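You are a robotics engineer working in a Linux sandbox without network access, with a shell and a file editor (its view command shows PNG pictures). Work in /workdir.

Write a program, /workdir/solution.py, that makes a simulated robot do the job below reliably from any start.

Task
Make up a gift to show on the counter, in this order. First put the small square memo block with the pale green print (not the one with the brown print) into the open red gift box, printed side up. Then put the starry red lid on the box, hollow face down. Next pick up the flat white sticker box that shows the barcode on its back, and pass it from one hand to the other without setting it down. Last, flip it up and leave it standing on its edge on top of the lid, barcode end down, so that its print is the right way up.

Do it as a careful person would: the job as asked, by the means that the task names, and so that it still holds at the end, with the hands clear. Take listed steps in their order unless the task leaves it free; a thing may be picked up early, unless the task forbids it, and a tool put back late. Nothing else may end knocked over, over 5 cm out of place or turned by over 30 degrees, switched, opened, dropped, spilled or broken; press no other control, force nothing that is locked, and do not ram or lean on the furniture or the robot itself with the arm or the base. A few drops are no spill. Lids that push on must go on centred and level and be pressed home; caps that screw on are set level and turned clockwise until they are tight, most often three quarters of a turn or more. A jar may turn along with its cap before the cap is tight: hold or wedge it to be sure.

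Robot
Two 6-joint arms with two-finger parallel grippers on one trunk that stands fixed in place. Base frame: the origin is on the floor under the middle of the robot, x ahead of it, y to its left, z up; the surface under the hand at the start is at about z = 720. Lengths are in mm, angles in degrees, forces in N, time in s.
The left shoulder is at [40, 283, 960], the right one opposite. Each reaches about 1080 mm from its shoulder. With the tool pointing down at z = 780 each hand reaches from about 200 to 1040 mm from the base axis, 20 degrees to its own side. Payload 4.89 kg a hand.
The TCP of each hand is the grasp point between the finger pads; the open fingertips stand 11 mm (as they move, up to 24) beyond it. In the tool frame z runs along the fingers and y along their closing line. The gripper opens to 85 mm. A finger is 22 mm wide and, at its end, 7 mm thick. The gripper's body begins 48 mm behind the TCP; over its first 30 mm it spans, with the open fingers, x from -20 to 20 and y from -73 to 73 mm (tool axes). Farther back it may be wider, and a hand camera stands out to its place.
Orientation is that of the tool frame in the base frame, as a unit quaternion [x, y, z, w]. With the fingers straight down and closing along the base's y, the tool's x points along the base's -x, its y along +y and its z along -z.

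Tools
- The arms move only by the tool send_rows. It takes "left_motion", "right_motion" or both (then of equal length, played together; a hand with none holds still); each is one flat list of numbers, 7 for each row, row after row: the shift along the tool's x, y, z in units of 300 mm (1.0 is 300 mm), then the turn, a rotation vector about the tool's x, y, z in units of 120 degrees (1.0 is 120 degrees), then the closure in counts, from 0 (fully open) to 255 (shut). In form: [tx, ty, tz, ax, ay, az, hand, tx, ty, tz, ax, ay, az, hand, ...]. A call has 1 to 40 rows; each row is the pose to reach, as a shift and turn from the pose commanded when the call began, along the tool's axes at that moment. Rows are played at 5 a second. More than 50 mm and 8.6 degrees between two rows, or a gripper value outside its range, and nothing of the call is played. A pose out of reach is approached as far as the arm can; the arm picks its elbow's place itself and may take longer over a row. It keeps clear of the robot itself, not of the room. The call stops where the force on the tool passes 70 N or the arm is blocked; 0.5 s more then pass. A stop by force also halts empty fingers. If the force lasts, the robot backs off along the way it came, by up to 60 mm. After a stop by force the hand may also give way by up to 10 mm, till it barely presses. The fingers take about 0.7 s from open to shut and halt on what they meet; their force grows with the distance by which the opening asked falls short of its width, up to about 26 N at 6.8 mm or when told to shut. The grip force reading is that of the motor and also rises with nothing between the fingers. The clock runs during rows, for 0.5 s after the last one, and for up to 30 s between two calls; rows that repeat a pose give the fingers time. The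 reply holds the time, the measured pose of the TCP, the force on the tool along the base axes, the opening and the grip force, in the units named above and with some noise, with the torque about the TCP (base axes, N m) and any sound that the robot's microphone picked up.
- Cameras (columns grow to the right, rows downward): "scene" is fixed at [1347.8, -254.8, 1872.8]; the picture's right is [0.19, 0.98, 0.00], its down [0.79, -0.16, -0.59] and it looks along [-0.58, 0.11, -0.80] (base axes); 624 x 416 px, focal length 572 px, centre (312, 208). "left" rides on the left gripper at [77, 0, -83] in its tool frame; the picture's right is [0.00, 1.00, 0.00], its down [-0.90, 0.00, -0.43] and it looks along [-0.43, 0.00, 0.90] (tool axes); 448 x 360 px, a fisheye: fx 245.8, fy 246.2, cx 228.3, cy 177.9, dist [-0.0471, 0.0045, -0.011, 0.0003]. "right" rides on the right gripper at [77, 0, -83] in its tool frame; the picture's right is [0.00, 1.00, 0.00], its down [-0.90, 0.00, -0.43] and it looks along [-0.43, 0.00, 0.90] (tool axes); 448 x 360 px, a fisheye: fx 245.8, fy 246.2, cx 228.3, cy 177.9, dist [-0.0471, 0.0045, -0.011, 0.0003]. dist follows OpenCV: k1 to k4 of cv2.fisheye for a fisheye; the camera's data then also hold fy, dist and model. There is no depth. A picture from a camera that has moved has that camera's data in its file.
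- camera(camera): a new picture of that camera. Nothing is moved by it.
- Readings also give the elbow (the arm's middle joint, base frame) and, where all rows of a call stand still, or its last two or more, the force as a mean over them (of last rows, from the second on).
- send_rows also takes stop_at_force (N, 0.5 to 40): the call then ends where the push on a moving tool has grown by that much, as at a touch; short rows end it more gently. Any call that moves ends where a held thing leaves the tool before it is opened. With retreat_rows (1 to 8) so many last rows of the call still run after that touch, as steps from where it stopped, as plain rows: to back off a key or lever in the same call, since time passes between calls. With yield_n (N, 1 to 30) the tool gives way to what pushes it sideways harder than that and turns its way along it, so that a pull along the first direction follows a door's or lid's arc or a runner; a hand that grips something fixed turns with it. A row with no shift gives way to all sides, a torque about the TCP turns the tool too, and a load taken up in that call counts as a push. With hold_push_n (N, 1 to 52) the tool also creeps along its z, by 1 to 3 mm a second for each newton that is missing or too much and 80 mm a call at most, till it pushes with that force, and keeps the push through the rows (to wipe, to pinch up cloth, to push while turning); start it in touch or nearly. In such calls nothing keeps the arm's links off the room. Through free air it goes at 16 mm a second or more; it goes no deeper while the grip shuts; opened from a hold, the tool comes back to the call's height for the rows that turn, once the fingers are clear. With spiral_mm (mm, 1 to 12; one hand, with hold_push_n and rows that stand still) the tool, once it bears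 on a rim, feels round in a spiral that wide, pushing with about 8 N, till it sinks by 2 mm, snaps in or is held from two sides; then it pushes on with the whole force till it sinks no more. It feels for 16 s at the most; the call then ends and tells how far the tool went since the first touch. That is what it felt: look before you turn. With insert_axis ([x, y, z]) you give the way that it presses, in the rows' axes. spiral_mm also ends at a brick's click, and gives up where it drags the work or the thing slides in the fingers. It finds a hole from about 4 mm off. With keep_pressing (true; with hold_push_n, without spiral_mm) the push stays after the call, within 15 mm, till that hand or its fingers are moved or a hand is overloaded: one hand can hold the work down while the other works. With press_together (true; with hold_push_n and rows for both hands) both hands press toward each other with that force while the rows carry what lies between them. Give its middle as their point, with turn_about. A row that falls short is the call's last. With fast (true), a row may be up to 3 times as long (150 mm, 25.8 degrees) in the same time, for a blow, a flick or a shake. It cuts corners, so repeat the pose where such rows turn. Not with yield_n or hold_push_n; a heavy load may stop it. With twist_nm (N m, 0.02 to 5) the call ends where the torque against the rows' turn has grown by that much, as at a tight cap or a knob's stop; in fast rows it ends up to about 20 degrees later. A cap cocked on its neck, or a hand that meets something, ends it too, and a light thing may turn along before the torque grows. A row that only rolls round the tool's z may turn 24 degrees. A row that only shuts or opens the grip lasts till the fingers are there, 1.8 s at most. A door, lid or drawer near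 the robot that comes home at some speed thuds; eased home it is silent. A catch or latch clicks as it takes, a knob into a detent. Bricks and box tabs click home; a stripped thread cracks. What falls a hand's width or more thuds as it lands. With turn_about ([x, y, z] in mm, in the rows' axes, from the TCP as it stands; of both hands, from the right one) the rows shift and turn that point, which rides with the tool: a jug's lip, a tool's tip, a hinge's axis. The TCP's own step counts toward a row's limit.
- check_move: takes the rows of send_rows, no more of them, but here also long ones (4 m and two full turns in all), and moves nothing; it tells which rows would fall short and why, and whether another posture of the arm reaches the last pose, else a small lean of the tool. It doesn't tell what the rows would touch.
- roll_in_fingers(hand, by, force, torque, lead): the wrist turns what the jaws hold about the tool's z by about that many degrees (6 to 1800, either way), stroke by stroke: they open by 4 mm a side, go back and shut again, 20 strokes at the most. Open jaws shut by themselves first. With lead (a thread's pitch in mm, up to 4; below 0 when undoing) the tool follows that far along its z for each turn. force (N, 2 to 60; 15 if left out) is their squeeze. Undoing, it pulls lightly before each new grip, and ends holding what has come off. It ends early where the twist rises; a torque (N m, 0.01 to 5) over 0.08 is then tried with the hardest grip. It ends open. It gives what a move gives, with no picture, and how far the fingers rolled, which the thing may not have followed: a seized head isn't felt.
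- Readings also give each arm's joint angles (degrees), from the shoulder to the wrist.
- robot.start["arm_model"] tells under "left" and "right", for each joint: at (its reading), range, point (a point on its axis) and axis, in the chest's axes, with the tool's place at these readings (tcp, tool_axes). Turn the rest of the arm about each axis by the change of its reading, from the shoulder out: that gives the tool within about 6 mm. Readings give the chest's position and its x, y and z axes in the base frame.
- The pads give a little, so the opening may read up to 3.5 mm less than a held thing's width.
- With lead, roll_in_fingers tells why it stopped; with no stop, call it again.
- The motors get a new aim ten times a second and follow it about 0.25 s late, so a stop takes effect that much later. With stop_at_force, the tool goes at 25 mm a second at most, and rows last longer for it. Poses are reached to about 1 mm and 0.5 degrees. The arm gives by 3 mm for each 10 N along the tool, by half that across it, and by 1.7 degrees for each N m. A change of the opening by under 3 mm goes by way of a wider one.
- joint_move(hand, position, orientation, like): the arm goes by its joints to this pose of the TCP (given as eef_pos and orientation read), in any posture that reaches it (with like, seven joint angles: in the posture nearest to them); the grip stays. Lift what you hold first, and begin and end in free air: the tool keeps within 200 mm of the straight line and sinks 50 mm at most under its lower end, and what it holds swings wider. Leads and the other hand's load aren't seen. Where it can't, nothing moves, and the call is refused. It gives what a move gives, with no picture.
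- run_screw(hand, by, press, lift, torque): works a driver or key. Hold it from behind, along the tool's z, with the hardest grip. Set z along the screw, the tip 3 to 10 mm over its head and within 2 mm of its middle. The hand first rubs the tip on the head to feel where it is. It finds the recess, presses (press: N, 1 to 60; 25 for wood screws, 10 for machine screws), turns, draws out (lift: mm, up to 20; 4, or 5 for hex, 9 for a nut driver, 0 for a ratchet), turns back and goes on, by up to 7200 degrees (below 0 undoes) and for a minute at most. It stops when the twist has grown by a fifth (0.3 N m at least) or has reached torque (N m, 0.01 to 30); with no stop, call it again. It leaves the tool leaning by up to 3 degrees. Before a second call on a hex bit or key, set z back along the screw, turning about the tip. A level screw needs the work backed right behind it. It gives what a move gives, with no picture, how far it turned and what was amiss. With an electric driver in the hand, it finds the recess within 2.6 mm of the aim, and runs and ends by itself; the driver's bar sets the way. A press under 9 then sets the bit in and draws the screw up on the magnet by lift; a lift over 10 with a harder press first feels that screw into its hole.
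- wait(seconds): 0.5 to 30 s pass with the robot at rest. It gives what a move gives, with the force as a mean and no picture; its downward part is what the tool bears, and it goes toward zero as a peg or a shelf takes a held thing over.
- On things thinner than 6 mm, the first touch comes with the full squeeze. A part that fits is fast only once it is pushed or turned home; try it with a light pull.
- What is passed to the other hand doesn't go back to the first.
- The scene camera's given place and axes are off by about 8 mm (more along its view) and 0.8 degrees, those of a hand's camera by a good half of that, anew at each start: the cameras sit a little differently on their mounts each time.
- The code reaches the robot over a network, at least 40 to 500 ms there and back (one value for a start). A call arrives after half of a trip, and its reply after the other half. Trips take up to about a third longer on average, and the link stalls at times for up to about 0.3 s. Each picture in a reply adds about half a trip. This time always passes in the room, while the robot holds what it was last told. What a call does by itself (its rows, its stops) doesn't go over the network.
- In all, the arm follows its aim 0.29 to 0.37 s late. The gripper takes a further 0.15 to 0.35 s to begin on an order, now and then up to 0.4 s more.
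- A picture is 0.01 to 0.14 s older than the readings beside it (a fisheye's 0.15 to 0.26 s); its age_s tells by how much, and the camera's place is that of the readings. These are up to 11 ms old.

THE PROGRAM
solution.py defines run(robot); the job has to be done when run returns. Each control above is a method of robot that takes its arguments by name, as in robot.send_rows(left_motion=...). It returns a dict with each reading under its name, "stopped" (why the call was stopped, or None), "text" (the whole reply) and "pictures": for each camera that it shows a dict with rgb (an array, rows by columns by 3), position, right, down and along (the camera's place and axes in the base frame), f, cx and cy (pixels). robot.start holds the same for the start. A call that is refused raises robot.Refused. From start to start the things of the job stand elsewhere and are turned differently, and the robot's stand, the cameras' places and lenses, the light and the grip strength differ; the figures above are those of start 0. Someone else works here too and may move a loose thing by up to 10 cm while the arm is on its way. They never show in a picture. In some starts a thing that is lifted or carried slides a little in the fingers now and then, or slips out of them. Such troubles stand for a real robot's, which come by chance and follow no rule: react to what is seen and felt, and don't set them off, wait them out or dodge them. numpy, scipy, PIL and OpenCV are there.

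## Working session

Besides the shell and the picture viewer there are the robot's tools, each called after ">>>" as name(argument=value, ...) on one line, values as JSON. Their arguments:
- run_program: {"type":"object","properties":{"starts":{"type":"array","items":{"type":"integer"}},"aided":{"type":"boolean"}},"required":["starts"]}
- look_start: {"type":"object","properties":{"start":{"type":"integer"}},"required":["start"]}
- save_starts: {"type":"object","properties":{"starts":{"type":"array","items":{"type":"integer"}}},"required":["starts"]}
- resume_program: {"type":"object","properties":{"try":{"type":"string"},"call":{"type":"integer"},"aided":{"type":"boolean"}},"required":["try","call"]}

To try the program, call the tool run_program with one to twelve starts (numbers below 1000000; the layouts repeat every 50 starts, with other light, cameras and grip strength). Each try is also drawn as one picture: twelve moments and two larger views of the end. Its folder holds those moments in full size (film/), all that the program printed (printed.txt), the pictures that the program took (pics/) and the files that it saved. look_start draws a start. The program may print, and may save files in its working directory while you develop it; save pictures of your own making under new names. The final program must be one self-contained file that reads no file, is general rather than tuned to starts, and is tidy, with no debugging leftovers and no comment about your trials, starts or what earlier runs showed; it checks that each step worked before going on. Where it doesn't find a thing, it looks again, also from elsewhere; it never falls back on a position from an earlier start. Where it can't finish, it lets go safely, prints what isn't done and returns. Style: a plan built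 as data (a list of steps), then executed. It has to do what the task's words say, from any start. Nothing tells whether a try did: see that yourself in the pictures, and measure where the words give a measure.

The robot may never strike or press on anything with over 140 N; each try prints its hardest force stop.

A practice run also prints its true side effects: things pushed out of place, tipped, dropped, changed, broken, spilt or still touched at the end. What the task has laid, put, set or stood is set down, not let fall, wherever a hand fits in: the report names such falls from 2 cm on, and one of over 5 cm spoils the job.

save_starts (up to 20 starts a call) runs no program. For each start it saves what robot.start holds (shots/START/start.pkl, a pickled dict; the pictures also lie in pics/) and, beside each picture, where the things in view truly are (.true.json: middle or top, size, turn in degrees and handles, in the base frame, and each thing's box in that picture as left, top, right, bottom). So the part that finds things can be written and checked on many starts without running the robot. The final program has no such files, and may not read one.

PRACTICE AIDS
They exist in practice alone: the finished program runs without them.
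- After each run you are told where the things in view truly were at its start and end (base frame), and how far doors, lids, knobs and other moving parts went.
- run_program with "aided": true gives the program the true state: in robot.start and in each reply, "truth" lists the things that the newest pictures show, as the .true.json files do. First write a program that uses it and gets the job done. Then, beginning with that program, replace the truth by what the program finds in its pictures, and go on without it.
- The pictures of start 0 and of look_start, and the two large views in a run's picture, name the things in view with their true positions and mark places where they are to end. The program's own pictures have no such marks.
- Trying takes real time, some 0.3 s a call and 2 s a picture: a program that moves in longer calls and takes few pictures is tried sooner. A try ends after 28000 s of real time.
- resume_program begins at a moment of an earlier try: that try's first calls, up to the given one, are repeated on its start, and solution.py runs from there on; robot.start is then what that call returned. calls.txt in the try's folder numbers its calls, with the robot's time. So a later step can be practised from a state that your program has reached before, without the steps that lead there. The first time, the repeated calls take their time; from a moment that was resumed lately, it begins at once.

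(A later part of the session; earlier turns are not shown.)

```bash
cd /workdir && cat src/p7_worker.py
```

```text
# -------------------------------------------------------------------------- the worker

HOVER = 110.0
WARY = 28.0
TIGHTEST_ROUTE = 20.0
DRAG_FOLLOW = 0.95
# A thing's width between the fingers, and the opening asked for; the sticker box dents easily.
GRIP = {MEMO: (70.0, 58.0), STICKER: (18.0, 14.4)}


class Worker:
    """Keeps track of the things and brings the hands to them.

    `loads` gives, for each hand that holds something, its name and its pose in the tool's frame.
    `lost` names the things that have to be sought before the work goes on.
    """

    def __init__(self, robot):
        self.arms = Arms(robot)
        self.scene = None
        self.loads = {}
        self.lost = set()
        self.surveys = 0
        self.box_nudged = False
        self.lid_home = False
        self.receiver = None

    # What the hands hold.

    def holder(self, name):
        return next((hand for hand, (held, _) in self.loads.items() if held == name), None)

    def load_pose(self, hand):
        return self.arms.tool(hand) @ self.loads[hand][1]

    def tool_for(self, hand, T):
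        """The tool's pose that has the hand's load at T."""
        return T @ inverse(self.loads[hand][1])

    def load_balls(self, hand, tools):
        name, seat = self.loads[hand]
        return moved_balls(tools @ seat, thing_balls(name))

    def obstacle(self, hand):
        """The balls of an arm and of what it holds."""
        loads = [self.load_balls(hand, self.arms.tool(hand))] if hand in self.loads else []
        return np.concatenate([self.arms.balls(hand), *loads])

    def take(self, hand, name, T):
        self.loads[hand] = name, inverse(self.arms.tool(hand)) @ T
        self.scene.things.pop(name, None)

    def leave(self, hand):
        name = self.loads[hand][0]
        self.scene.things[name] = self.load_pose(hand)
        del self.loads[hand]

    def hold_on(self, name):
        """The present hold on a thing."""
        return Holds.of(name, [{hand: (inverse(seat), self.arms.opening(hand))
                                for hand, (held, seat) in self.loads.items() if held == name}])

    def across(self, lid):
        """The lid's axis that runs from the right hand to the left."""
        span = (place(self.arms.tool("left")) - place(self.arms.tool("right"))) @ lid[:3, :3]
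        return lid[:3, :3] @ np.round(unit(span * [1, 1, 0]))

    def squeezing(self):
        """Whether the lid is still between the hands."""
        left, right = (self.load_pose(hand) for hand in HANDS)
        push = (self.arms.force("left") - self.arms.force("right")) / 2
        return abs((place(left) - place(right)) @ self.across(left)) < 4 and push @ self.across(left) > 4

    def gripping(self, hand, name):
        if name == LID:
            return self.squeezing()
        width, asked = GRIP[name]
        return asked + 1.2 < self.arms.opening(hand) < width + 3.5

    def check_grip(self, hand):
        name = self.loads[hand][0]
        if not self.gripping(hand, name):
            raise Trouble(f"the {name} is not in the {hand} hand")

    def grasp(self, hand, name, T):
        self.arms.grip(hand, GRIP[name][1])
        self.arms.stay([hand], 2)
        if not self.gripping(hand, name):
            raise Trouble(f"the {hand} hand missed the {name}")
        self.take(hand, name, T)

    # Moving.

    def tightness(self, hand, route, opening):
        """The worst and the mean strain on a route, apart from that which its ends bring with them."""
        scene, beside = self.scene, self.obstacle(OTHER[hand])
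        tools = np.concatenate([route[:1], paced({hand: route}, 18, 4)[hand]])
        gone = np.arange(len(tools))
        wary = WARY * np.clip(np.minimum(gone, gone[::-1]) / 8 - 0.25, 0, 1)
        strain = scene.strain(hand, tools, opening, beside=beside, wary=wary)
        if hand in self.loads:
            balls, links = self.load_balls(hand, tools), body_balls(hand, joints(hand, tools), 0 * wary)[:, LONG_LINKS]
            strain += scene.crowding(balls, wary=wary) + strain_of(room_between(balls, beside, wary))
            strain += strain_of(room_between(balls, links))
        excess = np.maximum(strain - np.maximum(strain[0] * (gone < 9), strain[-1] * (gone[::-1] < 9)), 0)
        return excess.max(), excess.mean()

    def freest_routes(self, hand, goal, opening):
        """Yields routes to the goal with their tightness, the best first."""
        def effort(swing, by_joints, route):
            if hand not in self.loads:
                return swing
            middles = carried(inverse(self.scene.edge), place(route @ self.loads[hand][1]))
            return swing + by_joints + 2 * (middles[:, 0].min() < 5) + middles[:, 2].max() / 100

        found = routes(hand, self.arms.tool(hand), goal)
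        waiting = [(effort(*option), index, None) for index, option in enumerate(found)]
        while waiting:
            cost, index, worst = waiting.pop(waiting.index(min(waiting)))
            route = found[index][-1]
            if worst is not None:
                yield worst, route
                continue
            worst, mean = self.tightness(hand, route, opening)
            if worst < TIGHTEST_ROUTE:
                waiting.append((cost + 3 * worst + 3 * mean, index, worst))

    def travel(self, hand, goal, opening=None):
        """Takes the hand to the goal by the freest of several routes."""
        arms, mm = self.arms, 25 if hand in self.loads else 42
        for worst, route in islice(self.freest_routes(hand, goal, max(arms.opening(hand), opening or 0)), 6):
            stride = mm / np.clip(worst, 1, 3)
            rows = paced({hand: route}, stride, min(stride / 5, 7.5))
            LOG("route", hand, worst, len(rows[hand]))
            if arms.can_follow(hand, rows[hand]):
                break
        else:
            self.scene.shunned[hand].append(goal)
            raise Trouble(f"no free way for the {hand} hand")
        if opening is not None:
            arms.asked[hand] = opening
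        arms.play(rows)
        distance, angle = apart(arms.tool(hand), goal)
        if distance > 6 or angle > 3:
            raise Trouble(f"the {hand} hand fell short")
        if hand in self.loads:
            self.check_grip(hand)

    def park(self, *hands):
        for hand in hands:
            if max(apart(self.arms.tool(hand), PARKED[hand])) > 10:
                self.travel(hand, PARKED[hand], JAW)

    def feel_way(self, goals):
        """A slow straight move that should meet nothing; at a touch it goes back."""
        starts = {hand: self.arms.tool(hand) for hand in goals}
        if self.arms.move(goals, 5.0, 2.0, stop_at_force=5):
            self.arms.move_off(starts, 15)
            raise Trouble("a hand met something on its way")

    def touch_down(self, hand, goal, early):
        """Goes down until the hand or its load bears, at most `early` above the goal."""
        arms, start = self.arms, self.arms.tool(hand)
        touched = (arms.move({hand: shifted(goal, 7 * Z)}, 5.0, 2.0, stop_at_force=4)
                   or arms.move({hand: shifted(goal, -9 * Z)}, 1.5, 1.0, stop_at_force=3))
        if not touched or place(arms.tool(hand))[2] > place(goal)[2] + early:
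            arms.move({hand: start}, 15)
            raise Trouble(f"the {hand} hand found no footing where it was expected")

    def withdraw(self, hand, distance=70.0):
        """Draws an empty hand out of where it is, along its fingers or upward."""
        arms, start = self.arms, self.arms.tool(hand)
        ways = [unit(a * Z - b * start[:3, 2]) * distance for a, b in ((0, 1), (1, 1), (1, 0))]
        paths = np.array([shifted(start, np.outer(np.linspace(0.1, 1, 10), way)) for way in ways])
        strains = self.scene.strain(hand, paths, arms.opening(hand), beside=self.obstacle(OTHER[hand]))
        arms.move_off({hand: paths[strains.sum(axis=1).argmin(), -1]}, 12)

    # Looking.

    def look(self, cameras):
        return self.arms.look(cameras, [self.load_balls(hand, self.arms.tool(hand)) for hand in self.loads])

    def survey_views(self):
        """Pictures from high over the counter, from other places at each call."""
        arms, views = self.arms, []
        offset = turn(Z, 130 * self.surveys) @ [35, 0, 20] * min(self.surveys, 1)
        self.surveys += 1
        arms.asked = dict.fromkeys(HANDS, JAW)
        arms.move({hand: pose([*place(arms.tool(hand))[:2], 1100], arms.tool(hand)[:3, :3]) for hand in HANDS})
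        stations = [{hand: pose(m * np.add(position, offset), turn(Z, m[1] * yaw) @ turn(Y, -lean) @ DOWN)
                     for hand, m in MIRROR.items()} for *position, yaw, lean in SURVEY]
        for goals in [*stations, PARKED]:
            paths = {hand: path_by_joints(hand, arms.tool(hand), goals[hand], FINE) for hand in HANDS}
            arms.play(paced(paths, 42, 7.5))
            views += self.look(["scene"] if goals is PARKED else HANDS)
        return views[:-1], views[-1:]

    def go_look(self, hand, T, distance=290.0):
        """Brings the hand's camera to where it faces the broad side of a thing at T."""
        axes = np.array([turn(Z, yaw) @ turn(Y, -lean) @ DOWN
                         for yaw, lean in product(range(0, 360, 20), (-30, -10, 10, 30, 45))])
        sight = axes @ unit(np.array([-0.2, 0, 1]))
        tools = pose(place(T) - distance * sight - axes @ CAMERA, axes)
        beside = self.obstacle(OTHER[hand])
        rays = place(T) - np.linspace(0.2, 1, 12)[:, None] * distance * sight[:, None]
        hidden = room_between(with_radii(rays, 25.0), self.arms.balls(OTHER[hand])) < 0
        swing = np.abs(joints(hand, tools) - joints(hand, self.arms.tool(hand))).max(axis=-1)
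        faults = 4 * (1 - np.abs(sight @ T[:3, 2])) + 3 * hidden + swing / 150
        self.travel(hand, tools[np.argmin(self.scene.strain(hand, tools, JAW, beside=beside, wary=WARY) + faults)], JAW)

    def locate(self, name, views, anywhere=False):
        """Updates the thing's pose from these pictures; tells whether they show it."""
        things = self.scene.things
        others = {other: T for other, T in things.items() if other != name and other not in self.lost}
        if anywhere:
            T = search(views, name, beds_after_fall(name, others), others)
        elif name not in self.lost and (fit := fit_thing(views, name, things[name], freedom(things[name]))).sure:
            T = fit.pose
        else:
            T = search(views, name, [bed_under(name, things[name])], others)
        if T is None:
            return False
        things[name] = T
        self.lost.discard(name)
        return True

    def notice_moves(self, views):
        for name, T in list(self.scene.things.items()):
            if judge(views, name, T).refuted:
                self.locate(name, views)

    def miss(self, name):
        self.lost.add(name)
        raise Trouble(f"the {name} is not where it was")

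    def glance(self, name, hands):
        """Looks at a thing again; tells whether it is still about where it was."""
        before, views = self.scene.things[name], self.look([*hands, "scene"])
        seen = self.locate(name, views[:-1])
        self.notice_moves(views)
        if not seen and not self.locate(name, views):
            self.miss(name)
        distance, angle = apart(before, self.scene.things[name])
        return distance < 8 and angle < 5

    def confirm(self, name, hands):
        """Makes sure from close by that a thing has stayed in its place."""
        if judge(self.look(hands), name, self.scene.things[name]).refuted:
            self.miss(name)

    def find_lost(self):
        """Seeks what is lost, first near where it was, then all over the counter."""
        free = [hand for hand in HANDS if hand not in self.loads]
        for name in list(self.lost):
            views = []
            self.park(*free)
            for hand in free:
                self.go_look(hand, self.scene.things[name], 380)
                views += self.look([hand])
                self.park(hand)
            views += self.look(["scene"])
            self.notice_moves(views)
            if self.locate(name, views):
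                continue
            if not self.loads:
                views += self.survey_views()[0]
            if not self.locate(name, views, anywhere=True):
                raise Trouble(f"the {name} is not found")

    def follow_sticker(self, hand):
        """Measures, with the free hand's camera, how the sticker box has slid between the fingers."""
        pinch = pose(place(inverse(self.loads[hand][1])))
        views = self.arms.look([OTHER[hand], "scene"])
        guesses = self.load_pose(hand) @ pinch @ pose(axes=turn(Z, np.arange(-24, 25, 12))) @ inverse(pinch)
        fit = max((fit_thing(views, STICKER, T, FLAT * 0.4, (12, 6, 3, 2)) for T in guesses),
                  key=lambda fit: fit.support)
        LOG("follow", err(fit.pose, self.load_pose(hand)), fit)
        if not fit.sure and not judge(views[:1], STICKER, fit.pose).sure:
            raise Trouble("the sticker box is not seen in the hand")
        self.take(hand, STICKER, fit.pose)

    # Handling that several steps share.

    def slide(self, move):
        """Draws a thing over the counter with the fingertips pressed on its top."""
        arms, name, things = self.arms, move.holds.name, self.scene.things
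        (hand, (grip, opening)), = move.holds.way(move.index).items()
        self.park(OTHER[hand])
        self.travel(hand, backed(things[name] @ grip, HOVER), opening)
        if not self.glance(name, [hand]):
            return
        arms.move({hand: shifted(things[name] @ grip, 25 * Z)}, 20)
        self.touch_down(hand, things[name] @ grip, 8)
        self.confirm(name, [hand])
        way = (place(move.target) - place(things[name])) * [1, 1, 0]
        arms.move({hand: shifted(arms.tool(hand), way / DRAG_FOLLOW)}, 5, hold_push_n=5)
        things[name] = shifted(things[name], way)
        arms.move_off({hand: shifted(arms.tool(hand), 20 * Z)}, 8)
        arms.move({hand: backed(arms.tool(hand), HOVER - 20)}, 25)
        self.glance(name, [hand])

    def best_place(self, hand, places, faults, opening):
        name, seat = self.loads[hand]
        holds = Holds.of(name, [{hand: (inverse(seat), opening)}])
        table = holds.lifting_strain(self.scene, places) + self.scene.snugness(name, places) + faults
        return best_moves(table, "put", holds, places)[0]

    def let_go(self, hand, opening):
        self.check_grip(hand)
        self.leave(hand)
        self.arms.grip(hand, opening)
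        self.withdraw(hand, 95)

    def put_down(self, hand, target):
        """Carries the load to a place on the counter and leaves it there."""
        self.travel(hand, self.tool_for(hand, shifted(target, 50 * Z)))
        self.touch_down(hand, self.tool_for(hand, target), 20)
        name = self.loads[hand][0]
        self.let_go(hand, JAW if name == MEMO else PINCH_OPENING)
        self.scene.things[name] = target

    def put_aside(self, hand):
        """Sets the load down on the open counter."""
        name = self.loads[hand][0]
        spots, opening = (free_spots(self.scene, name, RESTS), JAW) if name == MEMO else (
            spots_at_edge(self.scene), PINCH_OPENING)
        faults = np.linalg.norm(place(spots) - place(self.load_pose(hand)), axis=-1) / 500 + 1 - spots[:, 2, 2]
        self.put_down(hand, easiest([self.best_place(hand, spots, faults, opening)], f"set the {name} down").target)

    def drop_load(self, hand):
        """Notes that the load has left the hand."""
        name, T = self.loads[hand][0], self.load_pose(hand)
        del self.loads[hand]
        if self.holder(name) is None:
            self.scene.things[name] = lying(name, *place(T)[:2], heading(T))
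            self.lost.add(name)

    def recover(self):
        """After trouble: notes what has slipped away, and gets empty hands into the open."""
        arms = self.arms
        for hand in [hand for hand, (name, _) in self.loads.items() if not self.gripping(hand, name)]:
            self.drop_load(hand)
        for hand in HANDS:
            if max(apart(arms.tool(hand), PARKED[hand])) > 10:
                self.scene.shunned[hand].append(arms.tool(hand))
            if hand not in self.loads and place(arms.tool(hand))[2] < 1000:
                arms.grip(hand, min(JAW, arms.opening(hand) + 20))
                self.withdraw(hand)
```

```bash
cd /workdir && cat src/p8_steps.py
```

```text
# ------------------------------------------------------------------------ looking round


def survey(work):
    work.scene = make_out(*work.survey_views())


def scene_is_known(work):
    return work.scene is not None


# ---------------------------------------------------------------------- the memo block


def pick_up_memo(work):
    scene = work.scene
    places = places_in_box(scene)
    faults = scene.snugness(MEMO, places)
    move = easiest([move for hand in HANDS for move in ways_to(scene, memo_holds(hand), places, faults)],
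                   "take the memo block")
    if move.kind == "slide":
        return work.slide(move)
    (hand, (grip, _)), = move.holds.way(move.index).items()
    work.park(OTHER[hand])
    work.travel(hand, backed(scene.things[MEMO] @ grip, HOVER), JAW)
    if work.glance(MEMO, [hand]):
        work.arms.move({hand: backed(scene.things[MEMO] @ grip, 35)}, 20)
        work.feel_way({hand: scene.things[MEMO] @ grip})
        work.grasp(hand, MEMO, scene.things[MEMO])
        work.arms.move({hand: shifted(work.arms.tool(hand), RISE * Z)}, 15)
        work.check_grip(hand)
        if move.kind == "shift":
            work.put_down(hand, move.target)


def pack_memo(work):
    scene, opening = work.scene, SIZE[MEMO][0] + 9
    hand = work.holder(MEMO)
    if hand is None:
        return pick_up_memo(work)
    move = work.best_place(hand, places_in_box(scene), 0.0, opening)
    if move.strain > 3 * AGAIN:
        return work.put_aside(hand)
    work.travel(hand, work.tool_for(hand, shifted(move.target, (RISE + 10) * Z)))
    if work.glance(BOX, [hand]):
        target = min(places_in_box(scene), key=lambda T: sum(apart(T, move.target)))
        work.arms.move({hand: work.tool_for(hand, shifted(target, RISE * Z))}, 10)
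        work.touch_down(hand, work.tool_for(hand, target), 20)
        work.let_go(hand, opening)


def memo_is_packed(work):
    """Whether the memo block is seen to lie in the box with its green print up."""
    things = work.scene.things

    def in_box(T):
        return T is not None and T[2, 2] > 0.9 and distance_to_block(place(T), things[BOX], SIZE[BOX]) < -5

    if not in_box(things.get(MEMO)):
        return False
    hand = min(HANDS, key=lambda hand: np.linalg.norm(place(work.arms.tool(hand)) - place(things[BOX])))
    work.go_look(hand, things[BOX])
    views = work.look([hand])
    work.locate(BOX, views)
    if not in_box(search(views, MEMO, [bed_under(MEMO, places_in_box(work.scene)[0], 110)], {})):
        work.miss(MEMO)
    del things[MEMO]
    return True


# ----------------------------------------------------------------------------- the lid

SQUEEZE = {"hold_push_n": 16, "press_together": True}
BEARING = 3.5


def lid_route(scene, holds, start, target):
    """The freest way to carry the lid to just over the target: its strain and its corners."""
    options = []
    for height, nearer in product((RISE, RISE + 25, RISE + 60), (0, 60, 130)):
        first, last = (lying(LID, *place(T)[:2], heading(T), COUNTER + height) for T in (start, target))
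        ways = [first, shifted(between(first, last, 0.5), -nearer * X), last]
        route = np.concatenate([between(A, B, np.linspace(0, 1, 10)) for A, B in zip(ways, ways[1:])])
        strain = holds.strain(scene, route)[0] + scene.crowding(moved_balls(route, thing_balls(LID)), [LID])
        jump = max(np.abs(np.diff(joints(hand, route @ grips[0]), axis=0)).max() for hand, grips in holds.grips.items())
        options.append((strain.max() + NEVER * (jump > 45) + (height + nearer - RISE) / 150,
                        [*ways, shifted(target, 28 * Z)]))
    return min(options, key=lambda option: option[0])


def held_lid(work):
    return between(*(work.load_pose(hand) for hand in HANDS), 0.5)


def spread_hands(work, lid, by):
    outward = work.across(lid) * by
    work.arms.move_off({hand: shifted(work.arms.tool(hand), MIRROR[hand][1] * outward) for hand in HANDS}, 3)


def carry_lid(work, target, mm=4.0):
    """Carries the lid between the hands, a few rows at a time, as long as it stays there."""
    while True:
        starts = {hand: work.load_pose(hand) for hand in HANDS}
        distance, angle = np.max([apart(work.arms.tool(hand), work.tool_for(hand, target)) for hand in HANDS], axis=0)
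        rows = int(max(distance / mm, angle / 2)) + 2
        shares = np.arange(1, rows + 1)[:10] / rows
        paths = {hand: work.tool_for(hand, between(start, target, shares)) for hand, start in starts.items()}
        work.arms.play(paths, **SQUEEZE)
        if not work.squeezing():
            raise Trouble("the lid slipped from between the hands")
        if max(apart(work.arms.tool(hand), path[-1])[0] for hand, path in paths.items()) > 8:
            raise Trouble("the lid cannot be carried further")
        if rows <= len(shares):
            return


def squeeze_lid(work, way):
    """Takes the lid between the hands; tells whether it was still where it was planned for."""
    arms, things = work.arms, work.scene.things
    for hand in sorted(HANDS, key=lambda hand: np.linalg.norm(place(arms.tool(hand)) - place(things[LID]))):
        work.travel(hand, shifted(things[LID], RISE * Z) @ way[hand][0], way[hand][1])
    if not work.glance(LID, HANDS):
        return False
    lid = things[LID]
    arms.move({hand: shifted(lid, 30 * Z) @ grip for hand, (grip, _) in way.items()}, 15)
    work.feel_way({hand: lid @ grip for hand, (grip, _) in way.items()})
    work.confirm(LID, HANDS)
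    spread_hands(work, lid, 2 - LID_GAP)
    arms.stay(HANDS, 8, **SQUEEZE)
    felt = {hand: shifted(arms.tool(hand) @ inverse(grip), MIRROR[hand][1] * (LID_GAP + 0.5) * work.across(lid))
            for hand, (grip, _) in way.items()}
    LOG("squeezed", [err(T, lid) for T in felt.values()])
    if apart(*felt.values())[0] > 7:
        spread_hands(work, lid, LID_GAP)
        raise Trouble("the lid is not between the hands")
    broad = [T for hand, T in felt.items() if way[hand][1]]
    middle = between(broad[0], broad[-1], 0.5)
    for hand in HANDS:
        work.take(hand, LID, lying(LID, *place(middle)[:2], heading(middle)))
    return True


def follow_lid(work):
    """Measures how far the lid has slid sideways between the hands."""
    lid = held_lid(work)
    sideways = np.abs(np.cross(Z, work.across(lid) @ lid[:3, :3])).round()
    views = work.arms.look(HANDS)
    fit = fit_thing(views, LID, lid, np.array([*(10 * sideways), 0, 0, 0]), (20, 10, 5, 3))
    LOG("in hand", err(fit.pose, lid), fit)
    if fit.support > 0.5:
        for hand in HANDS:
            work.take(hand, LID, work.load_pose(hand) @ inverse(lid) @ fit.pose)


def lower_lid(work, target, top):
    """Lowers the lid from `top` over the target till it bears; gives that height and the wrench."""
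    carry_lid(work, shifted(target, top * Z), 2)
    free = work.arms.wrench(place(target))
    for height in np.arange(top - 3.5, -10, -3.5):
        carry_lid(work, shifted(target, height * Z), 2)
        load = work.arms.wrench(place(target)) - free
        if load[2] > BEARING:
            LOG("lay", height, load.round(1), err(held_lid(work), target))
            return height, load
    raise Trouble("nothing bears the lid")


def release_lid(work, at):
    work.loads.clear()
    work.scene.things[LID] = at
    spread_hands(work, at, LID_GAP + 3)
    work.arms.move_off({hand: shifted(work.arms.tool(hand), RISE * Z) for hand in HANDS}, 15)


def lay_lid(work, target):
    lower_lid(work, target, 12)
    release_lid(work, target)


def ease_over_rim(work, seat):
    """Lowers the lid onto the box, edging toward the side where it bears on the rim."""
    for _ in range(7):
        height, load = lower_lid(work, seat, SIZE[LID][2] + 4)
        if height < 7:
            return seat
        carry_lid(work, shifted(seat, (SIZE[LID][2] + 4) * Z), 2)
        seat = shifted(seat, 1.7 * unit(np.array([-load[4], load[3], 0])))
    raise Trouble("the lid does not go over the rim")


def bring_lid(work, target):
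    for corner in lid_route(work.scene, work.hold_on(LID), held_lid(work), target)[1]:
        carry_lid(work, corner)


def put_lid_aside(work):
    scene = work.scene
    spots = free_spots(scene, LID)
    detours = np.array([apart(held_lid(work), spot) for spot in spots]) @ [1 / 200, 1 / 60]
    moves = best_moves(work.hold_on(LID).lifting_strain(scene, spots) + detours, "put", None, spots, 6)
    for move in moves:
        move.strain += lid_route(scene, work.hold_on(LID), held_lid(work), move.target)[0]
    target = easiest(moves, "set the lid down").target
    bring_lid(work, target)
    lay_lid(work, target)


def seat_lid(work, seat):
    """With the lid held over the box: makes sure that the box is still there, and lays the lid on it."""
    things = work.scene.things
    follow_lid(work)
    work.notice_moves(work.look(["scene"]))
    if min(sum(apart(T, seat)) for T in seats_on(things[BOX])) > 6:
        raise Trouble("the gift box has been moved")
    release_lid(work, ease_over_rim(work, seat))
    lid = things.pop(LID)
    things[GIFT] = lying(GIFT, *place(lid)[:2], heading(lid))
    del things[BOX]


def nudge_box(work, move):
    """Draws the open box a little way over the counter by one of its walls."""
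    arms, things = work.arms, work.scene.things
    (hand, (grip, opening)), = move.holds.way(move.index).items()
    work.park(OTHER[hand])
    work.travel(hand, backed(things[BOX] @ grip, HOVER), opening)
    if work.glance(BOX, [hand]):
        arms.move({hand: backed(things[BOX] @ grip, 35)}, 20)
        work.feel_way({hand: things[BOX] @ grip})
        arms.grip(hand, 0.0)
        work.box_nudged = True
        arms.move({hand: shifted(move.target @ grip, Z)}, 4, 2)
        things[BOX] = move.target
        arms.grip(hand, opening)
        work.withdraw(hand)


def measure_box(work):
    views = []
    for hand in sorted(HANDS, key=lambda hand: -apart(work.arms.tool(hand), PARKED[hand])[0]):
        work.park(OTHER[hand])
        work.go_look(hand, work.scene.things[BOX], 260)
        views += work.look([hand])
    if not work.locate(BOX, views):
        work.miss(BOX)


def put_lid_on(work):
    scene, holds = work.scene, lid_holds()
    if work.holder(LID):
        return put_lid_aside(work)
    measure_box(work)
    work.park(*HANDS)
    moves = ways_to(scene, holds, seats_on(scene.things[BOX]))
    for move in moves:
        if move.kind != "slide" and move.strain < TOO_TIGHT:
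            move.strain += lid_route(scene, move.holds[[move.index]], scene.things[LID], move.target)[0] / 2
    if not work.box_nudged and min(move.strain for move in moves) > AGAIN:
        moves += box_nudges(scene, holds)
    move = easiest(moves, "bring the lid to the box")
    if move.kind == "slide":
        work.slide(move)
    elif move.kind == "nudge":
        nudge_box(work, move)
    elif squeeze_lid(work, move.holds.way(move.index)):
        bring_lid(work, move.target)
        (seat_lid if move.kind == "put" else lay_lid)(work, move.target)


def lid_is_on(work):
    if GIFT not in work.scene.things:
        return False
    work.glance(GIFT, HANDS)
    return True


def press_lid(work):
    scene, arms, gift = work.scene, work.arms, work.scene.things[GIFT]
    moves = []
    for hand in HANDS:
        holds = top_holds(GIFT, gift, hand)
        tools = gift @ holds.grips[hand]
        swing = np.abs(joints(hand, tools) - joints(hand, arms.tool(hand))).max(axis=-1)
        faults = 3 * (1 + tools[:, 2, 2]) + swing / 300
        moves += best_moves(holds.lifting_strain(scene, gift[None]) + faults[:, None], "press", holds, gift[None])
    move = easiest(moves, "press the lid")
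    (hand, (grip, opening)), = move.holds.way(move.index).items()
    work.park(OTHER[hand])
    work.travel(hand, backed(gift @ grip, HOVER), opening)
    if work.glance(GIFT, [hand]):
        goal = scene.things[GIFT] @ grip
        arms.move({hand: shifted(goal, 30 * Z)}, 20)
        work.touch_down(hand, goal, 22)
        arms.stay([hand], 8, hold_push_n=12)
        work.lid_home = abs(place(arms.tool(hand))[2] - place(goal)[2] + 1) < 4
        LOG("proud", place(arms.tool(hand))[2] - place(goal)[2])
        arms.move_off({hand: shifted(arms.tool(hand), 20 * Z)}, 8)
        work.withdraw(hand)


def lid_is_home(work):
    return work.lid_home


# --------------------------------------------------------------------- the sticker box


def pinch_strain(scene, holds, poses):
    (hand,) = holds.grips
    return np.maximum(holds.lifting_strain(scene, poses), holds.backed(hand, PINCH_APPROACH).strain(scene, poses))


def standing_faults(scene, holds):
    """For each pinch, the strain of the best way to stand the sticker box on the lid with it."""
    (grips,) = holds.grips.values()
    stands, faults = stands_on_lid(scene)
    along, aside, _ = place(grips).T
    lever = (aside / 60) ** 2 + 2 * (np.maximum(along + 55, 0) / 60) ** 2
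    return (pinch_strain(scene, holds, stands) + faults).min(axis=1) + lever


def giving_faults(hand, holds):
    """For each pinch, how much it is in the way of the other hand at the box's top end."""
    along, aside, _ = place(holds.grips[hand]).T
    slant = holds.grips[hand][:, 1, 2]
    own_side = MIRROR[hand][1]
    return (along < -50) * (np.maximum(42 - own_side * aside, 0) / 30 + np.maximum(own_side * slant + 0.4, 0))


def ways_to_pinch(scene, receiver):
    """Pinches on the sticker box where it is, and slides that bring it to where it can be pinched."""
    sticker = scene.things[STICKER]
    inside = carried(inverse(scene.edge), place(sticker)[None])[0, 0]
    offsets = np.array([scene.edge[:3, :3] @ [OVER_EDGE - inside, aside, 0] for aside in range(-400, 401, 40)])
    targets, tight = slid(scene, STICKER, offsets)
    moves, onward = [], []
    for hand in HANDS:
        holds = sticker_holds(hand)
        faults = standing_faults(scene, holds) if hand == receiver else (
            giving_faults(hand, holds) + 4 * AGAIN * (receiver is not None))
        moves += best_moves(pinch_strain(scene, holds, sticker[None]) + faults[:, None], "pinch", holds, sticker[None])
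        onward.append((pinch_strain(scene, holds, targets) + faults[:, None]).min(axis=0))
    if not lies_on_counter(STICKER, sticker):
        return moves + slides_off(scene, STICKER)
    faults = np.min(onward, axis=0) + tight + np.linalg.norm(offsets, axis=1) / 150 + AGAIN
    return moves * int(inside < OVER_EDGE + 10) + slides(scene, STICKER, targets, faults)


def pick_up_sticker(work):
    """Slides the sticker box till it stands out over the counter's edge, and pinches it there."""
    scene, arms = work.scene, work.arms
    sticker = scene.things[STICKER]
    move = easiest(ways_to_pinch(scene, work.receiver), "take the sticker box")
    if move.kind == "slide":
        return work.slide(move)
    (hand, (grip, opening)), = move.holds.way(move.index).items()
    work.park(OTHER[hand])
    work.travel(hand, backed(sticker @ grip, PINCH_APPROACH), opening)
    work.go_look(OTHER[hand], sticker, 330)
    if work.glance(STICKER, [OTHER[hand]]):
        work.park(OTHER[hand])
        arms.move({hand: backed(scene.things[STICKER] @ grip, PINCH_APPROACH - 10)}, 10)
        work.feel_way({hand: scene.things[STICKER] @ grip})
        work.grasp(hand, STICKER, scene.things[STICKER])
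        arms.move({hand: shifted(arms.tool(hand), 50 * Z)}, 10)
        work.check_grip(hand)


def sticker_is_held(work):
    return work.holder(STICKER) is not None


def choose_meeting(work, giver, poses):
    """The best of these poses to pass the sticker box at, and the other hand's pinch."""
    scene, taker = work.scene, OTHER[giver]
    offer = inverse(work.loads[giver][1])
    holds = sticker_holds(taker)
    faults = standing_faults(scene, holds) + strain_of(room_between(
        moved_balls(holds.grips[taker], gripper_balls(PINCH_OPENING)), moved_balls(offer, gripper_balls(PINCH_OPENING))))
    usable = np.argsort(faults)[:50]
    pairs = Holds.of(STICKER, [{giver: (offer, PINCH_OPENING), **holds.way(index)} for index in usable])
    own = scene.crowding(moved_balls(poses, thing_balls(STICKER))) + (place(poses)[:, 2] - COUNTER) / 200
    reach = strain_of(joint_room(joints(taker, poses @ pairs.grips[taker][:, None])) / 25) + faults[usable, None]
    near = np.argsort(own + scene.strain(giver, poses @ offer, PINCH_OPENING) + reach.min(axis=0))[:100]
    poses, own = poses[near], own[near]
    stages = [pairs, *(pairs.backed(hand, PINCH_APPROACH) for hand in HANDS)]
    table = np.max([stage.strain(scene, poses) for stage in stages], axis=0) + reach[:, near] + own
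    return easiest(best_moves(table, "pass", pairs, poses), "pass the sticker box")


def pass_sticker(work):
    scene, arms = work.scene, work.arms
    if not sticker_is_held(work):
        return pick_up_sticker(work)
    giver = work.holder(STICKER)
    taker = OTHER[giver]
    rest = UPRIGHT if work.load_pose(giver)[2, 2] > 0 else OVERTURNED
    poses = np.array([scene.edge @ pose([x, y, z], turn(Z, yaw) @ rest) for x, y, z, yaw in product(
        (60, 120, 180, 240), range(-200, 201, 50), (120, 160, 210, 240), range(0, 360, 15))])
    work.park(taker)
    work.travel(giver, work.tool_for(giver, choose_meeting(work, giver, poses).target))
    work.go_look(taker, work.load_pose(giver), 330)
    work.follow_sticker(giver)
    move = choose_meeting(work, giver, work.load_pose(giver)[None])
    grip, opening = move.holds.way(move.index)[taker]
    work.travel(taker, backed(move.target @ grip, PINCH_APPROACH), opening)
    work.check_grip(giver)
    work.feel_way({taker: move.target @ grip})
    work.grasp(taker, STICKER, work.load_pose(giver))
    work.receiver = taker
    del work.loads[giver]
    arms.grip(giver, opening)
    arms.move_off({giver: backed(arms.tool(giver), PINCH_APPROACH)}, 12)


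def sticker_is_passed(work):
    return work.receiver is not None


def stand_sticker(work):
    scene, hand = work.scene, work.receiver
    if work.holder(STICKER) != hand:
        return pass_sticker(work)
    other = OTHER[hand]
    work.park(other)
    move = work.best_place(hand, *stands_on_lid(scene), PINCH_OPENING)
    if move.strain > TOO_TIGHT:
        return work.put_aside(hand)
    work.travel(hand, work.tool_for(hand, shifted(move.target, 45 * Z)))
    work.go_look(other, move.target, 340)
    if work.glance(GIFT, [other]):
        target = min(stands_on_lid(scene)[0], key=lambda T: apart(T, move.target)[1])
        work.follow_sticker(hand)
        work.arms.move({hand: work.tool_for(hand, shifted(target, 35 * Z))}, 8, 3)
        work.touch_down(hand, work.tool_for(hand, target), 20)
        work.confirm(GIFT, [other])
        work.let_go(hand, PINCH_OPENING)
        scene.things[STICKER] = target


def sticker_stands(work):
    """Whether the sticker box is seen to stand on the lid with its barcode end down."""
    things = work.scene.things

    def in_place(T):
        return T[2, 0] < -0.99 and apart(T, stands_on_lid(work.scene)[0][0])[0] < 20

    if STICKER not in things or not in_place(things[STICKER]):
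        return False
    work.park(work.receiver)
    work.go_look(OTHER[work.receiver], things[STICKER], 340)
    fit = fit_thing(work.look(CAMERAS), STICKER, things[STICKER], freedom(things[STICKER]))
    LOG("stands", err(fit.pose, things[STICKER]), fit)
    if not (fit.sure and in_place(fit.pose)):
        work.miss(STICKER)
    return True


# ---------------------------------------------------------------------------- the plan


def clear_hands(work):
    """Sets down whatever is still held, and takes the hands away."""
    if work.holder(LID):
        put_lid_aside(work)
    for hand in list(work.loads):
        work.put_aside(hand)
    work.park(*HANDS)


def hands_are_clear(work):
    return all(apart(work.arms.tool(hand), PARKED[hand])[0] < 20 for hand in HANDS)


@dataclass
class Step:
    """`act` is gone through, `goes` times at most, until `done` holds."""

    title: str
    act: Callable
    done: Callable
    goes: int


PLAN = [
    Step("find the things on the counter", survey, scene_is_known, 3),
    Step("put the memo block into the gift box", pack_memo, memo_is_packed, 14),
    Step("put the lid on the gift box", put_lid_on, lid_is_on, 10),
    Step("press the lid home", press_lid, lid_is_home, 4),
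    Step("pick up the sticker box", pick_up_sticker, sticker_is_held, 10),
    Step("pass the sticker box to the other hand", pass_sticker, sticker_is_passed, 10),
    Step("stand the sticker box on the lid", stand_sticker, sticker_stands, 10),
    Step("take the hands away", clear_hands, hands_are_clear, 4),
]


def carry_out(step, work, troubles):
    troubled = False
    for _ in range(step.goes):
        try:
            if work.scene:
                if troubled:
                    work.recover()
                work.find_lost()
                if troubled and step.done(work):
                    return True
            troubled = False
            step.act(work)
            if step.done(work):
                return True
        except troubles as trouble:
            print(f"{step.title}: {trouble}")
            troubled = True
    return False


def run(robot):
    work, troubles = Worker(robot), (Trouble, robot.Refused)
    for index, step in enumerate(PLAN):
        if not carry_out(step, work, troubles):
            if work.scene:
                work.lost.clear()
                carry_out(PLAN[-1], work, troubles)
            print("Not done:", "; ".join(step.title for step in PLAN[index:-1] or PLAN[-1:]))
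            return
        for spots in work.scene.shunned.values():
            spots.clear()
    print("The gift is made up.")
```

```bash
cd /workdir && cat dev/mock.py dev/dbg.py dev/build.sh dev/off.py dev/sm.py; cat /tmp/t14.py
```

```text
exec(open('/workdir/dev/off.py').read())
import os
np.set_printoptions(suppress=True,linewidth=200,precision=1)
VERB=os.environ.get('V')
def err(*a): pass
def rand_layout(seed):
    rng=np.random.default_rng(seed);o=np.r_[rng.choice([-50,0,50],2),0]
    tr={STICKER:shifted(lying(STICKER,641,230,0),o)}
    blocks=[(shifted(lying(LID,910,-370,-93),o),[200,140,70]),(shifted(lying(LID,965,375,0),o),[111,58,270]),(shifted(lying(LID,855,370,0),o),[60,90,30]),(shifted(lying(LID,1078,-230,0),o),[70,70,22])]
    for n,lo,hi in ((BOX,(660,-140),(880,130)),(LID,(630,-450),(860,-100)),(MEMO,(740,-220),(980,150))):
        while True:
            T=shifted(lying(n,*rng.uniform(lo,hi),rng.uniform(0,360)),o)
            p=moved_balls(T,thing_balls(n) if n!=BOX else thing_balls(LID))[:,:3]*[1,1,0]+[0,0,730]
            if all(distance_to_block(p,B,s).min()>32 for B,s in blocks+[(t,SIZE[k]) for k,t in tr.items()]) and p[:,0].min()>575+o[0]: break
        tr[n]=T
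    return tr
class Rob:
    class Refused(Exception): pass
    start={}
def gaps(a,b): return (np.linalg.norm(a[...,:,None,:3]-b[...,None,:,:3],axis=-1)-a[...,:,None,3]-b[...,None,:,3])
def simulate(s):
    S=layout(s) if s<30 else layout(rand_layout(s),s%12)
    for r in sorted(glob.glob(f'/workdir/runs/*_start{s}/scene.pkl'))[-1:] if s<30 else (): S=run_scene(r.split('/')[-2])
    o=np.round((place(S.things[STICKER])-[641,230,729])/50)*50
    true=[(pose(np.add(c,o),turn(Z,y)),sz) for c,sz,y in (((910,-370,755),(200,140,70),-93),((965,375,855),(111,58,270),0),((730,665,835),(430,300,230),90),((730,665,950),(450,345,24),90),((855,370,736),(60,90,32),0),((1078,-230,731),(70,70,22),0))]
    if os.environ.get('MOVE'):
        rng=np.random.default_rng(s)
        while True:
            T=shifted(S.things[STICKER],turn(Z,rng.uniform(0,360))@X*rng.uniform(40,100))@pose(axes=turn(Z,rng.uniform(-1,1)*float(os.environ['MOVE'])))
            if S.snugness(STICKER,shifted(T,10*Z))<.1 and place(T)[0]>place(S.edge)[0]+70: S.things[STICKER]=T;break
    st=dict(T={h:PARKED[h] for h in HANDS},w={h:85. for h in HANDS},rows=0,acts=[]);M={}
    def LOG(*a):
        if a[0]=='route' and a[2]>1: st['acts'].append(f'[route{a[1][0]}{a[2]:.1f}]')
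    Arms.tool=lambda a,h:st['T'][h];Arms.opening=lambda a,h:st['w'][h];Arms.can_follow=lambda *a:True
    def note(k,v,lim,*more):
        v=float(np.min(v));M[k]=min(M.get(k,1e9),v)
        if VERB and v<lim: print('    ',k,round(v),*more)
    def play(a,paths,**k):
        n=len(next(iter(paths.values())));st['rows']+=n+3
        B={};L={}
        for h in HANDS:
            P=paths.get(h,np.repeat(st['T'][h][None],n,0))
            prev=np.concatenate([st['T'][h][None],P[:-1]])
            if h in paths:
                w=a.asked[h];st['w'][h]=70 if w==58 else 18 if w==14.4 else w
                d=np.array([apart(x,y) for x,y in zip(prev,P)]).max(0)
                if d[0]>50 or d[1]>8.6: st['acts'].append(f'BIGROW{d}')
            F=np.concatenate([between(x,y,np.array([1/3,2/3,1])) for x,y in zip(prev,P)])
            q=joints(h,F);B[h]=body_balls(h,q,np.full(len(F),st['w'][h]));B[h][:,37:,3]-=7
            L[h]=np.concatenate([B[h],W.load_balls(h,F)],axis=1) if h in W.loads else B[h]
            st['T'][h]=P[-1]
            if h not in paths: continue
            at=(h,place(P[0]),place(P[-1]))
            note('jnt',joint_room(q),5,*at)
            note('clut',[(distance_to_block(L[h][...,:3],*b)-L[h][...,3]).min() for b in true],10,*at)
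            note('cnt',distance_to_block(B[h][:,32:,:3],nudged(S.edge,[500,0,-500,0,0,0]),[1000,3000,1000])-B[h][:,32:,3],20,*at)
            note('own',gaps(B[h][:,GRIPPER],B[h][:,LONG_LINKS]),35,*at)
            note('thg',[1e3]+[(distance_to_thing(B[h][:,37:,:3],n,T)-B[h][:,37:,3]).min() for n,T in S.things.items()],25,*at)
        G=gaps(B['left'],B['right']);note('link',min(G[:,37:].min(),G[:,:,37:].min()),30,list(paths));note('hand',G[:,:37,:37].min(),4,list(paths))
        return False
    Arms.play=play;Arms.look=lambda a,c,cover=():[None]*len(c)
    Arms.wrench=lambda a,about:np.array([0,0,10.*(place(held_lid(W))[2]<about[2]-1),0,0,0])
    def td(w,h,goal,early): w.arms.move({h:goal},4)
    Worker.touch_down=td;Worker.squeezing=lambda w:True
    g=globals();g['LOG']=LOG;g['fit_thing']=lambda v,n,T,*a,**k:Fit(T,1,50,100);g['judge']=lambda v,n,T:Fit(T,1,50,100)
    g['search']=lambda v,n,*a,**k:S.things[n];g['as_printed']=lambda v,n,T:T;Worker.follow_sticker=lambda w,h:None
    def ez(moves,what):
        m=_ez(moves,what);st['acts'].append(f"{m.holds.name[:3]}-{m.kind}{''.join(h[0] for h in m.holds.grips) if len(m.holds.grips)==1 else ''}{'N' if any(o[m.index]==0 for o in m.holds.openings.values()) else ''}:{m.strain:.1f}")
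        if VERB: print(what,round(m.strain,2),m.kind,{h:(place(g),g[:3,2].round(2),g[:3,0].round(2)) for h,(g,o) in m.holds.way(m.index).items()},place(m.target),heading(m.target))
        return m
    g['easiest']=ez
    W=Worker(Rob);W.scene=S;t=time.time();ok=True
    for step in PLAN[1:]:
        if os.environ.get('FROM') and 'sticker' not in step.title and 'hands' not in step.title:
            if BOX in S.things: b=S.things.pop(BOX);S.things={GIFT:lying(GIFT,*place(b)[:2],heading(b)),STICKER:S.things[STICKER]}
            continue
        if not carry_out(step,W,(Trouble,)): ok=False;break
        for v in S.shunned.values(): v.clear()
    print(s,'OK' if ok else 'FAIL',f"e{place(S.edge)[0]:.0f} t{st['rows']/5:.0f} cpu{time.time()-t:.0f}",' '.join(f'{k}{v:.0f}' for k,v in M.items()),'|',' '.join(st['acts']),flush=True)
_ez=easiest
if __name__=='__main__':
    for a in sys.argv[1:]:
        for s in (range(*map(int,a.split(':'))) if ':' in a else [int(a)]): simulate(s)


# ---- development logging
import time as _time, traceback as _tb
import pickle as _pk
_p = open('pics.pkl', 'wb'); _g = open('rows.txt', 'w')
_f = open('log.txt', 'w'); _W = []; _t0 = _time.time()
def _fmt(a):
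    if isinstance(a, Fit): return f"fit(s={a.support:.2f},f={a.firmness},n={a.sought})"
    if isinstance(a, np.ndarray) and a.shape == (4, 4): return f"[{place(a).round(1).tolist()} h{heading(a):.1f} z{a[:3,2].round(2).tolist()}]"
    if isinstance(a, np.ndarray): return str(a.round(2).tolist()) if a.size < 10 else 'arr'
    if isinstance(a, Move): return f"Move({a.strain:.2f},{a.kind},{a.holds.name},{ {h:(_fmt(g),float(o)) for h,(g,o) in a.holds.way(a.index).items()} },{_fmt(a.target)})"
    if isinstance(a, dict): return '{' + ','.join(f"{k}:{_fmt(v)}" for k, v in a.items()) + '}'
    if isinstance(a, (list, tuple)): return '[' + ','.join(_fmt(v) for v in a[:6]) + ']'
    if isinstance(a, float): return f"{a:.2f}"
    if isinstance(a, (View,)): return a.camera
    if isinstance(a, (Worker, Scene, Arms, Holds)): return ''
    return str(a)
def LOG(*a):
    w = _W[0] if _W else None
    _f.write(f"{w.arms.reading['time'] if w else 0:6.1f} #{w.arms.robot.n if w else 0} r{_time.time()-_t0:.0f} " + ' '.join(_fmt(x) for x in a) + '\n'); _f.flush()
def err(A, B):
    D = inverse(B) @ A
    return np.concatenate([place(D), Rotation.from_matrix(D[:3, :3]).as_rotvec(degrees=True)]).round(1)
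def _wrap(owner, name):
    f = owner[name] if isinstance(owner, dict) else getattr(owner, name)
    def g(*a, **k):
        try: r = f(*a, **k)
        except Trouble as e:
            LOG('!!', name, *a, '->', e); raise
        LOG(name, *(a if name not in ('easiest',) else a[1:]), '->', r, *([a[0].scene.things[a[1]]] if name == 'locate' else []))
        return r
    if isinstance(owner, dict): owner[name] = g
    else: setattr(owner, name, g)
for _n in ('travel', 'touch_down', 'locate', 'glance', 'follow_sticker', 'recover', 'grasp', 'feel_way', 'slide', 'confirm', 'find_lost'): _wrap(Worker, _n)
for _n in ('easiest', 'nudge_box', 'put_lid_aside'): _wrap(globals(), _n)
class _Robot:
    def __init__(s, r): s.r, s.n, s.start, s.Refused = r, 0, r.start, r.Refused
    def __getattr__(s, k):
        def f(**kw):
            s.n += 1; r = getattr(s.r, k)(**kw)
            if k == 'camera':
                _pk.dump((s.n, kw['camera'], r['pictures'][kw['camera']], r.get('truth'), _W[0].arms.reading['time'], {c: m.copy() for c, m in _W[0].arms.mounts.items()}, {h: (_W[0].arms.tool(h), _W[0].arms.opening(h)) for h in HANDS}, dict(_W[0].loads), dict(_W[0].scene.things) if _W[0].scene else None), _p); _p.flush()
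            else:
                _g.write(f"#{s.n} {r['time']} {k} { {a: (len(b) // 7 if 'motion' in a else b) for a, b in kw.items()} } " + ' | '.join(f"{r[h + '_eef_pos']} F{r[h + '_contact_force']} M{r[h + '_moment']} w{r[h + '_gripper_width']} g{r[h + '_gripper_force']} q{r[h + '_joint angles']}" for h in HANDS) + f" {r.get('stopped') or ''}\n"); _g.flush()
            if r.get('stopped') and 'as was asked' not in r['stopped']: LOG('STOP', r['stopped'])
            if 'heard' in r.get('text', ''): LOG('SOUND', r['text'].split('heard')[-1][:60].strip())
            if r.get('truth') and k == 'camera':
                LOG('   truth', kw['camera'], '; '.join(f"{t['name'][-11:]} {t['centre']} {t.get('yaw')} {t.get('tilt')}" for t in r['truth'] if 'centre' in t and any(x in t['name'] for x in ('memo', 'gift box', 'sticker')) and t.get('size')))
            return r
        return f
_init = Worker.__init__
def _winit(s, robot): _init(s, robot); _W[:] = [s]
Worker.__init__ = _winit
_carry_out = carry_out
def carry_out(step, work, troubles):
    LOG('=====', step.title, work.scene.things if work.scene else '')
    return _carry_out(step, work, troubles)
_run = run
_mo = make_out
def make_out(*a):
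    S = _mo(*a); _pk.dump((S.things, S.edge, S.clutter.origin, np.float16(S.clutter.field)), open('scene.pkl', 'wb')); return S
def run(robot):
    try: _run(_Robot(robot))
    except Exception:
        _f.write(_tb.format_exc()); _f.flush(); raise
#!/bin/bash
# usage: build.sh [extra files]
cd /workdir; cat src/p*.py "$@" > solution.py; python -c "import ast;ast.parse(open('solution.py').read())"; wc -l solution.py
import sys,time,pickle,glob,json,re
exec(''.join(open(f).read() for f in sorted(glob.glob('/workdir/src/p*.py'))))
TN={MEMO:'memo block',BOX:'red gift box',LID:'gift box lid',STICKER:'winter sticker box'}
def truth_of(s):
    txt=open('/workdir/dev/tab.txt').read();blk=re.split(r'\n(?=\d+ cam)',txt)[s%50];out={}
    for n,t in TN.items():
        m=re.search(r'  '+t+r' \[(.*?)\] \[.*?\] (\S+)',blk);c=eval('['+m[1]+']');out[n]=lying(n,c[0],c[1],float(m[2])+(90 if n==STICKER else 0))
    return out
def views_of(path):
    D=pickle.load(open(path,'rb'));mounts={c:np.zeros(6) for c in CAMERAS};V=[]
    for cam,lens,clear in D['raw']:
        v=View(cam,lens,mounts,np.zeros((0,4)));v.clear=np.float32(clear);V.append(v)
    return V
def err(n,T,t): return np.round([*(place(T)-place(t))[:2],wrapped(heading(T)-heading(t),{MEMO:90,STICKER:360}.get(n,180))],1).tolist()
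def draw(S,extra=()):
    C=S.clutter;h=((C.field<0)*(np.arange(C.field.shape[2])+1)).max(-1)
    im=cv2.applyColorMap((np.sqrt(h/43)*255).astype(np.uint8),cv2.COLORMAP_JET);im[h==0]=255;im=cv2.resize(im,None,fx=2.5,fy=2.5,interpolation=0)
    def rect(T,size,col):
        p=carried(T,np.array([[1,1,0],[1,-1,0],[-1,-1,0],[-1,1,0]])*np.array(size)/2);cv2.polylines(im,[np.int32(((p[:,:2]-C.origin[:2])/7+.5)*2.5)[:,::-1].copy()],True,col,1)
    for n,T in S.things.items(): rect(T,SIZE[n],(0,0,0))
    o=np.round((place(S.things[STICKER])[:2]-[641,230])/50)*50
    for c,sz,y in (((910,-370),(200,140,0),-93),((965,375),(111,58,0),0),((730,665),(430,300,0),90),((855,370),(60,90,0),0)): rect(pose([*(o+c),0],turn(Z,y)),sz,(255,0,255))
    for T,sz,col in extra: rect(T,sz,col)
    return im
def sheet(tiles,cols=4):
    tiles=list(tiles)
    while len(tiles)%cols: tiles.append(tiles[0]*0)
    cv2.imwrite('/workdir/dev/v.png',np.vstack([np.hstack(tiles[i:i+cols]) for i in range(0,len(tiles),cols)]))
def scene_of(s):
    things,edge,origin,field=pickle.load(open(f'/workdir/dev/scenes/{s}.pkl','rb'));C=Clutter.__new__(Clutter);C.origin,C.field=origin,np.float32(field)
    return Scene(things,edge,C)
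def layout(s,base=None):
    tr=truth_of(s) if isinstance(s,int) else s
    if s==11: tr[MEMO]=lying(MEMO,814,-154,-38)
    b=base if base is not None else (s if isinstance(s,int) and s<12 else 1)
    S=scene_of(b);d=np.round((place(tr[STICKER])-place(S.things[STICKER]))/50)*50
    S.clutter.origin=S.clutter.origin+d;S.edge=shifted(S.edge,d*[1,0,0]);S.things=tr
    return S
def pics(run):
    f=open(f'/workdir/runs/{run}/pics.pkl','rb');out={}
    while True:
        try: t=pickle.load(f)
        except EOFError: return out
        out[t[0]]=dict(zip('n cam pic truth time mounts tools loads things'.split(),t))
def run_scene(run):
    things,edge,origin,field=pickle.load(open(f'/workdir/runs/{run}/scene.pkl','rb'));C=Clutter.__new__(Clutter);C.origin,C.field=origin,np.float32(field)
    return Scene(things,edge,C)
def view_of(p,loads=True):
    cover=[body_balls(h,joints(h,T),w) for h,(T,w) in p['tools'].items()]
    if loads: cover+=[moved_balls(p['tools'][h][0]@s,thing_balls(n)) for h,(n,s) in p['loads'].items()]
    return View(p['cam'],p['pic'],p['mounts'],np.concatenate(cover))
def qs(run,n):
    l=[l for l in open(f'/workdir/runs/{run}/rows.txt') if l.startswith(f'#{n} ')][0]
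    return {h:np.delete(np.array(eval(x)),2) for h,x in zip(HANDS,re.findall(r' q(\[.*?\])',l))}
def overlay(v,name,T,col=(0,255,0),im=None,scale=2):
    im=cv2.resize(np.uint8(v.rgb[...,::-1]*(0.6+0.4*v.clear[...,None])),None,fx=scale,fy=scale) if im is None else im
    c=np.array(list(product((-.5,.5),repeat=3)))*SIZE[name]
    for a in c:
        for b in c:
            if (a!=b).sum()==1: cv2.polylines(im,[np.int32((v.project(carried(T,np.linspace(a,b,12)))+.5)*scale)],False,col,1)
    return im
import sys,re,glob,numpy as np
for d in sys.argv[1:]:
    print('==',d);last={};out=[]
    for l in open(d+'/log.txt'):
        p=l.split();n=p[1] if len(p)>1 else ''
        if 'truth' in l:
            for m in re.finditer(r'([a-z ]+) \[([-\d., ]+)\] (\S+) (\S+?)(;|$)',l.split(p[4],1)[1]):
                c=np.array(eval(m[2]));k=m[1].strip()
                if 'memo' in k and m[3]=='-86.0' and c[0]>1020: continue
                if k in last and np.linalg.norm(c-last[k])>5 and c[2]<745 and last[k][2]<745 or k in last and k.endswith('gift box') and np.linalg.norm(c-last[k])>4: out.append(f'{n} MOVED {k} {(c-last[k]).round().tolist()} y{m[3]} t{m[4]}')
                last[k]=c
        elif 'STOP' in l and out and out[-1].startswith('proud'): pass
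        elif re.search(r'!!|STOP|SOUND|Traceback|Error',l): out.append(n+' '+re.sub(r'[\[{].*[\]}]','',' '.join(p[3:]))[:110])
        elif re.search(r' (squeezed|in hand|rim|lay|proud|follow|stands) ',l):
            t=re.sub(r'(?<=\d)\.0\b','',' '.join(p[3:])).replace(', ',' ').replace('-0 ','0 ')
            if p[3] in('rim','lay'): t=' '.join(t.split()[:4])
            if p[3]=='stands': t=t.split('[fit')[0]
            if p[3]=='squeezed': t='sq '+' '.join(re.findall(r'\[(-?[\d.]+ -?[\d.]+)',t))
            out.append(t.replace('fit',''))
        elif 'easiest' in l and 'Move' in l: m=re.search(r'Move\(([\d.]+),(\w+),(\w\w\w)',l);out.append(f'<{m[3]} {m[2]} {m[1][:-1]}>')
    print(' | '.join(out))
exec(open('/workdir/dev/off.py').read())
np.set_printoptions(suppress=True,linewidth=200,precision=1)
class NoC:
    def distance(s,p): return np.full(p.shape[:-1],500.)
for e in (510,560,610):
    S=Scene({},pose([e,0,720]),NoC())
    for hand in HANDS:
        H=sticker_holds(hand);ys=np.arange(0,341,40)
        poses=np.array([lying(STICKER,e+OVER_EDGE,y,0) for y in ys])
        t=pinch_strain(S,H,poses)
        print(e,hand,t.min(0))
        for j in (3,6,8):
            i=t[:,j].argmin();g=H.grips[hand][i];print('      ',ys[j],place(g),g[:3,2],joints(hand,poses[j]@g).round(),joints(hand,backed(poses[j]@g,65)).round())
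```

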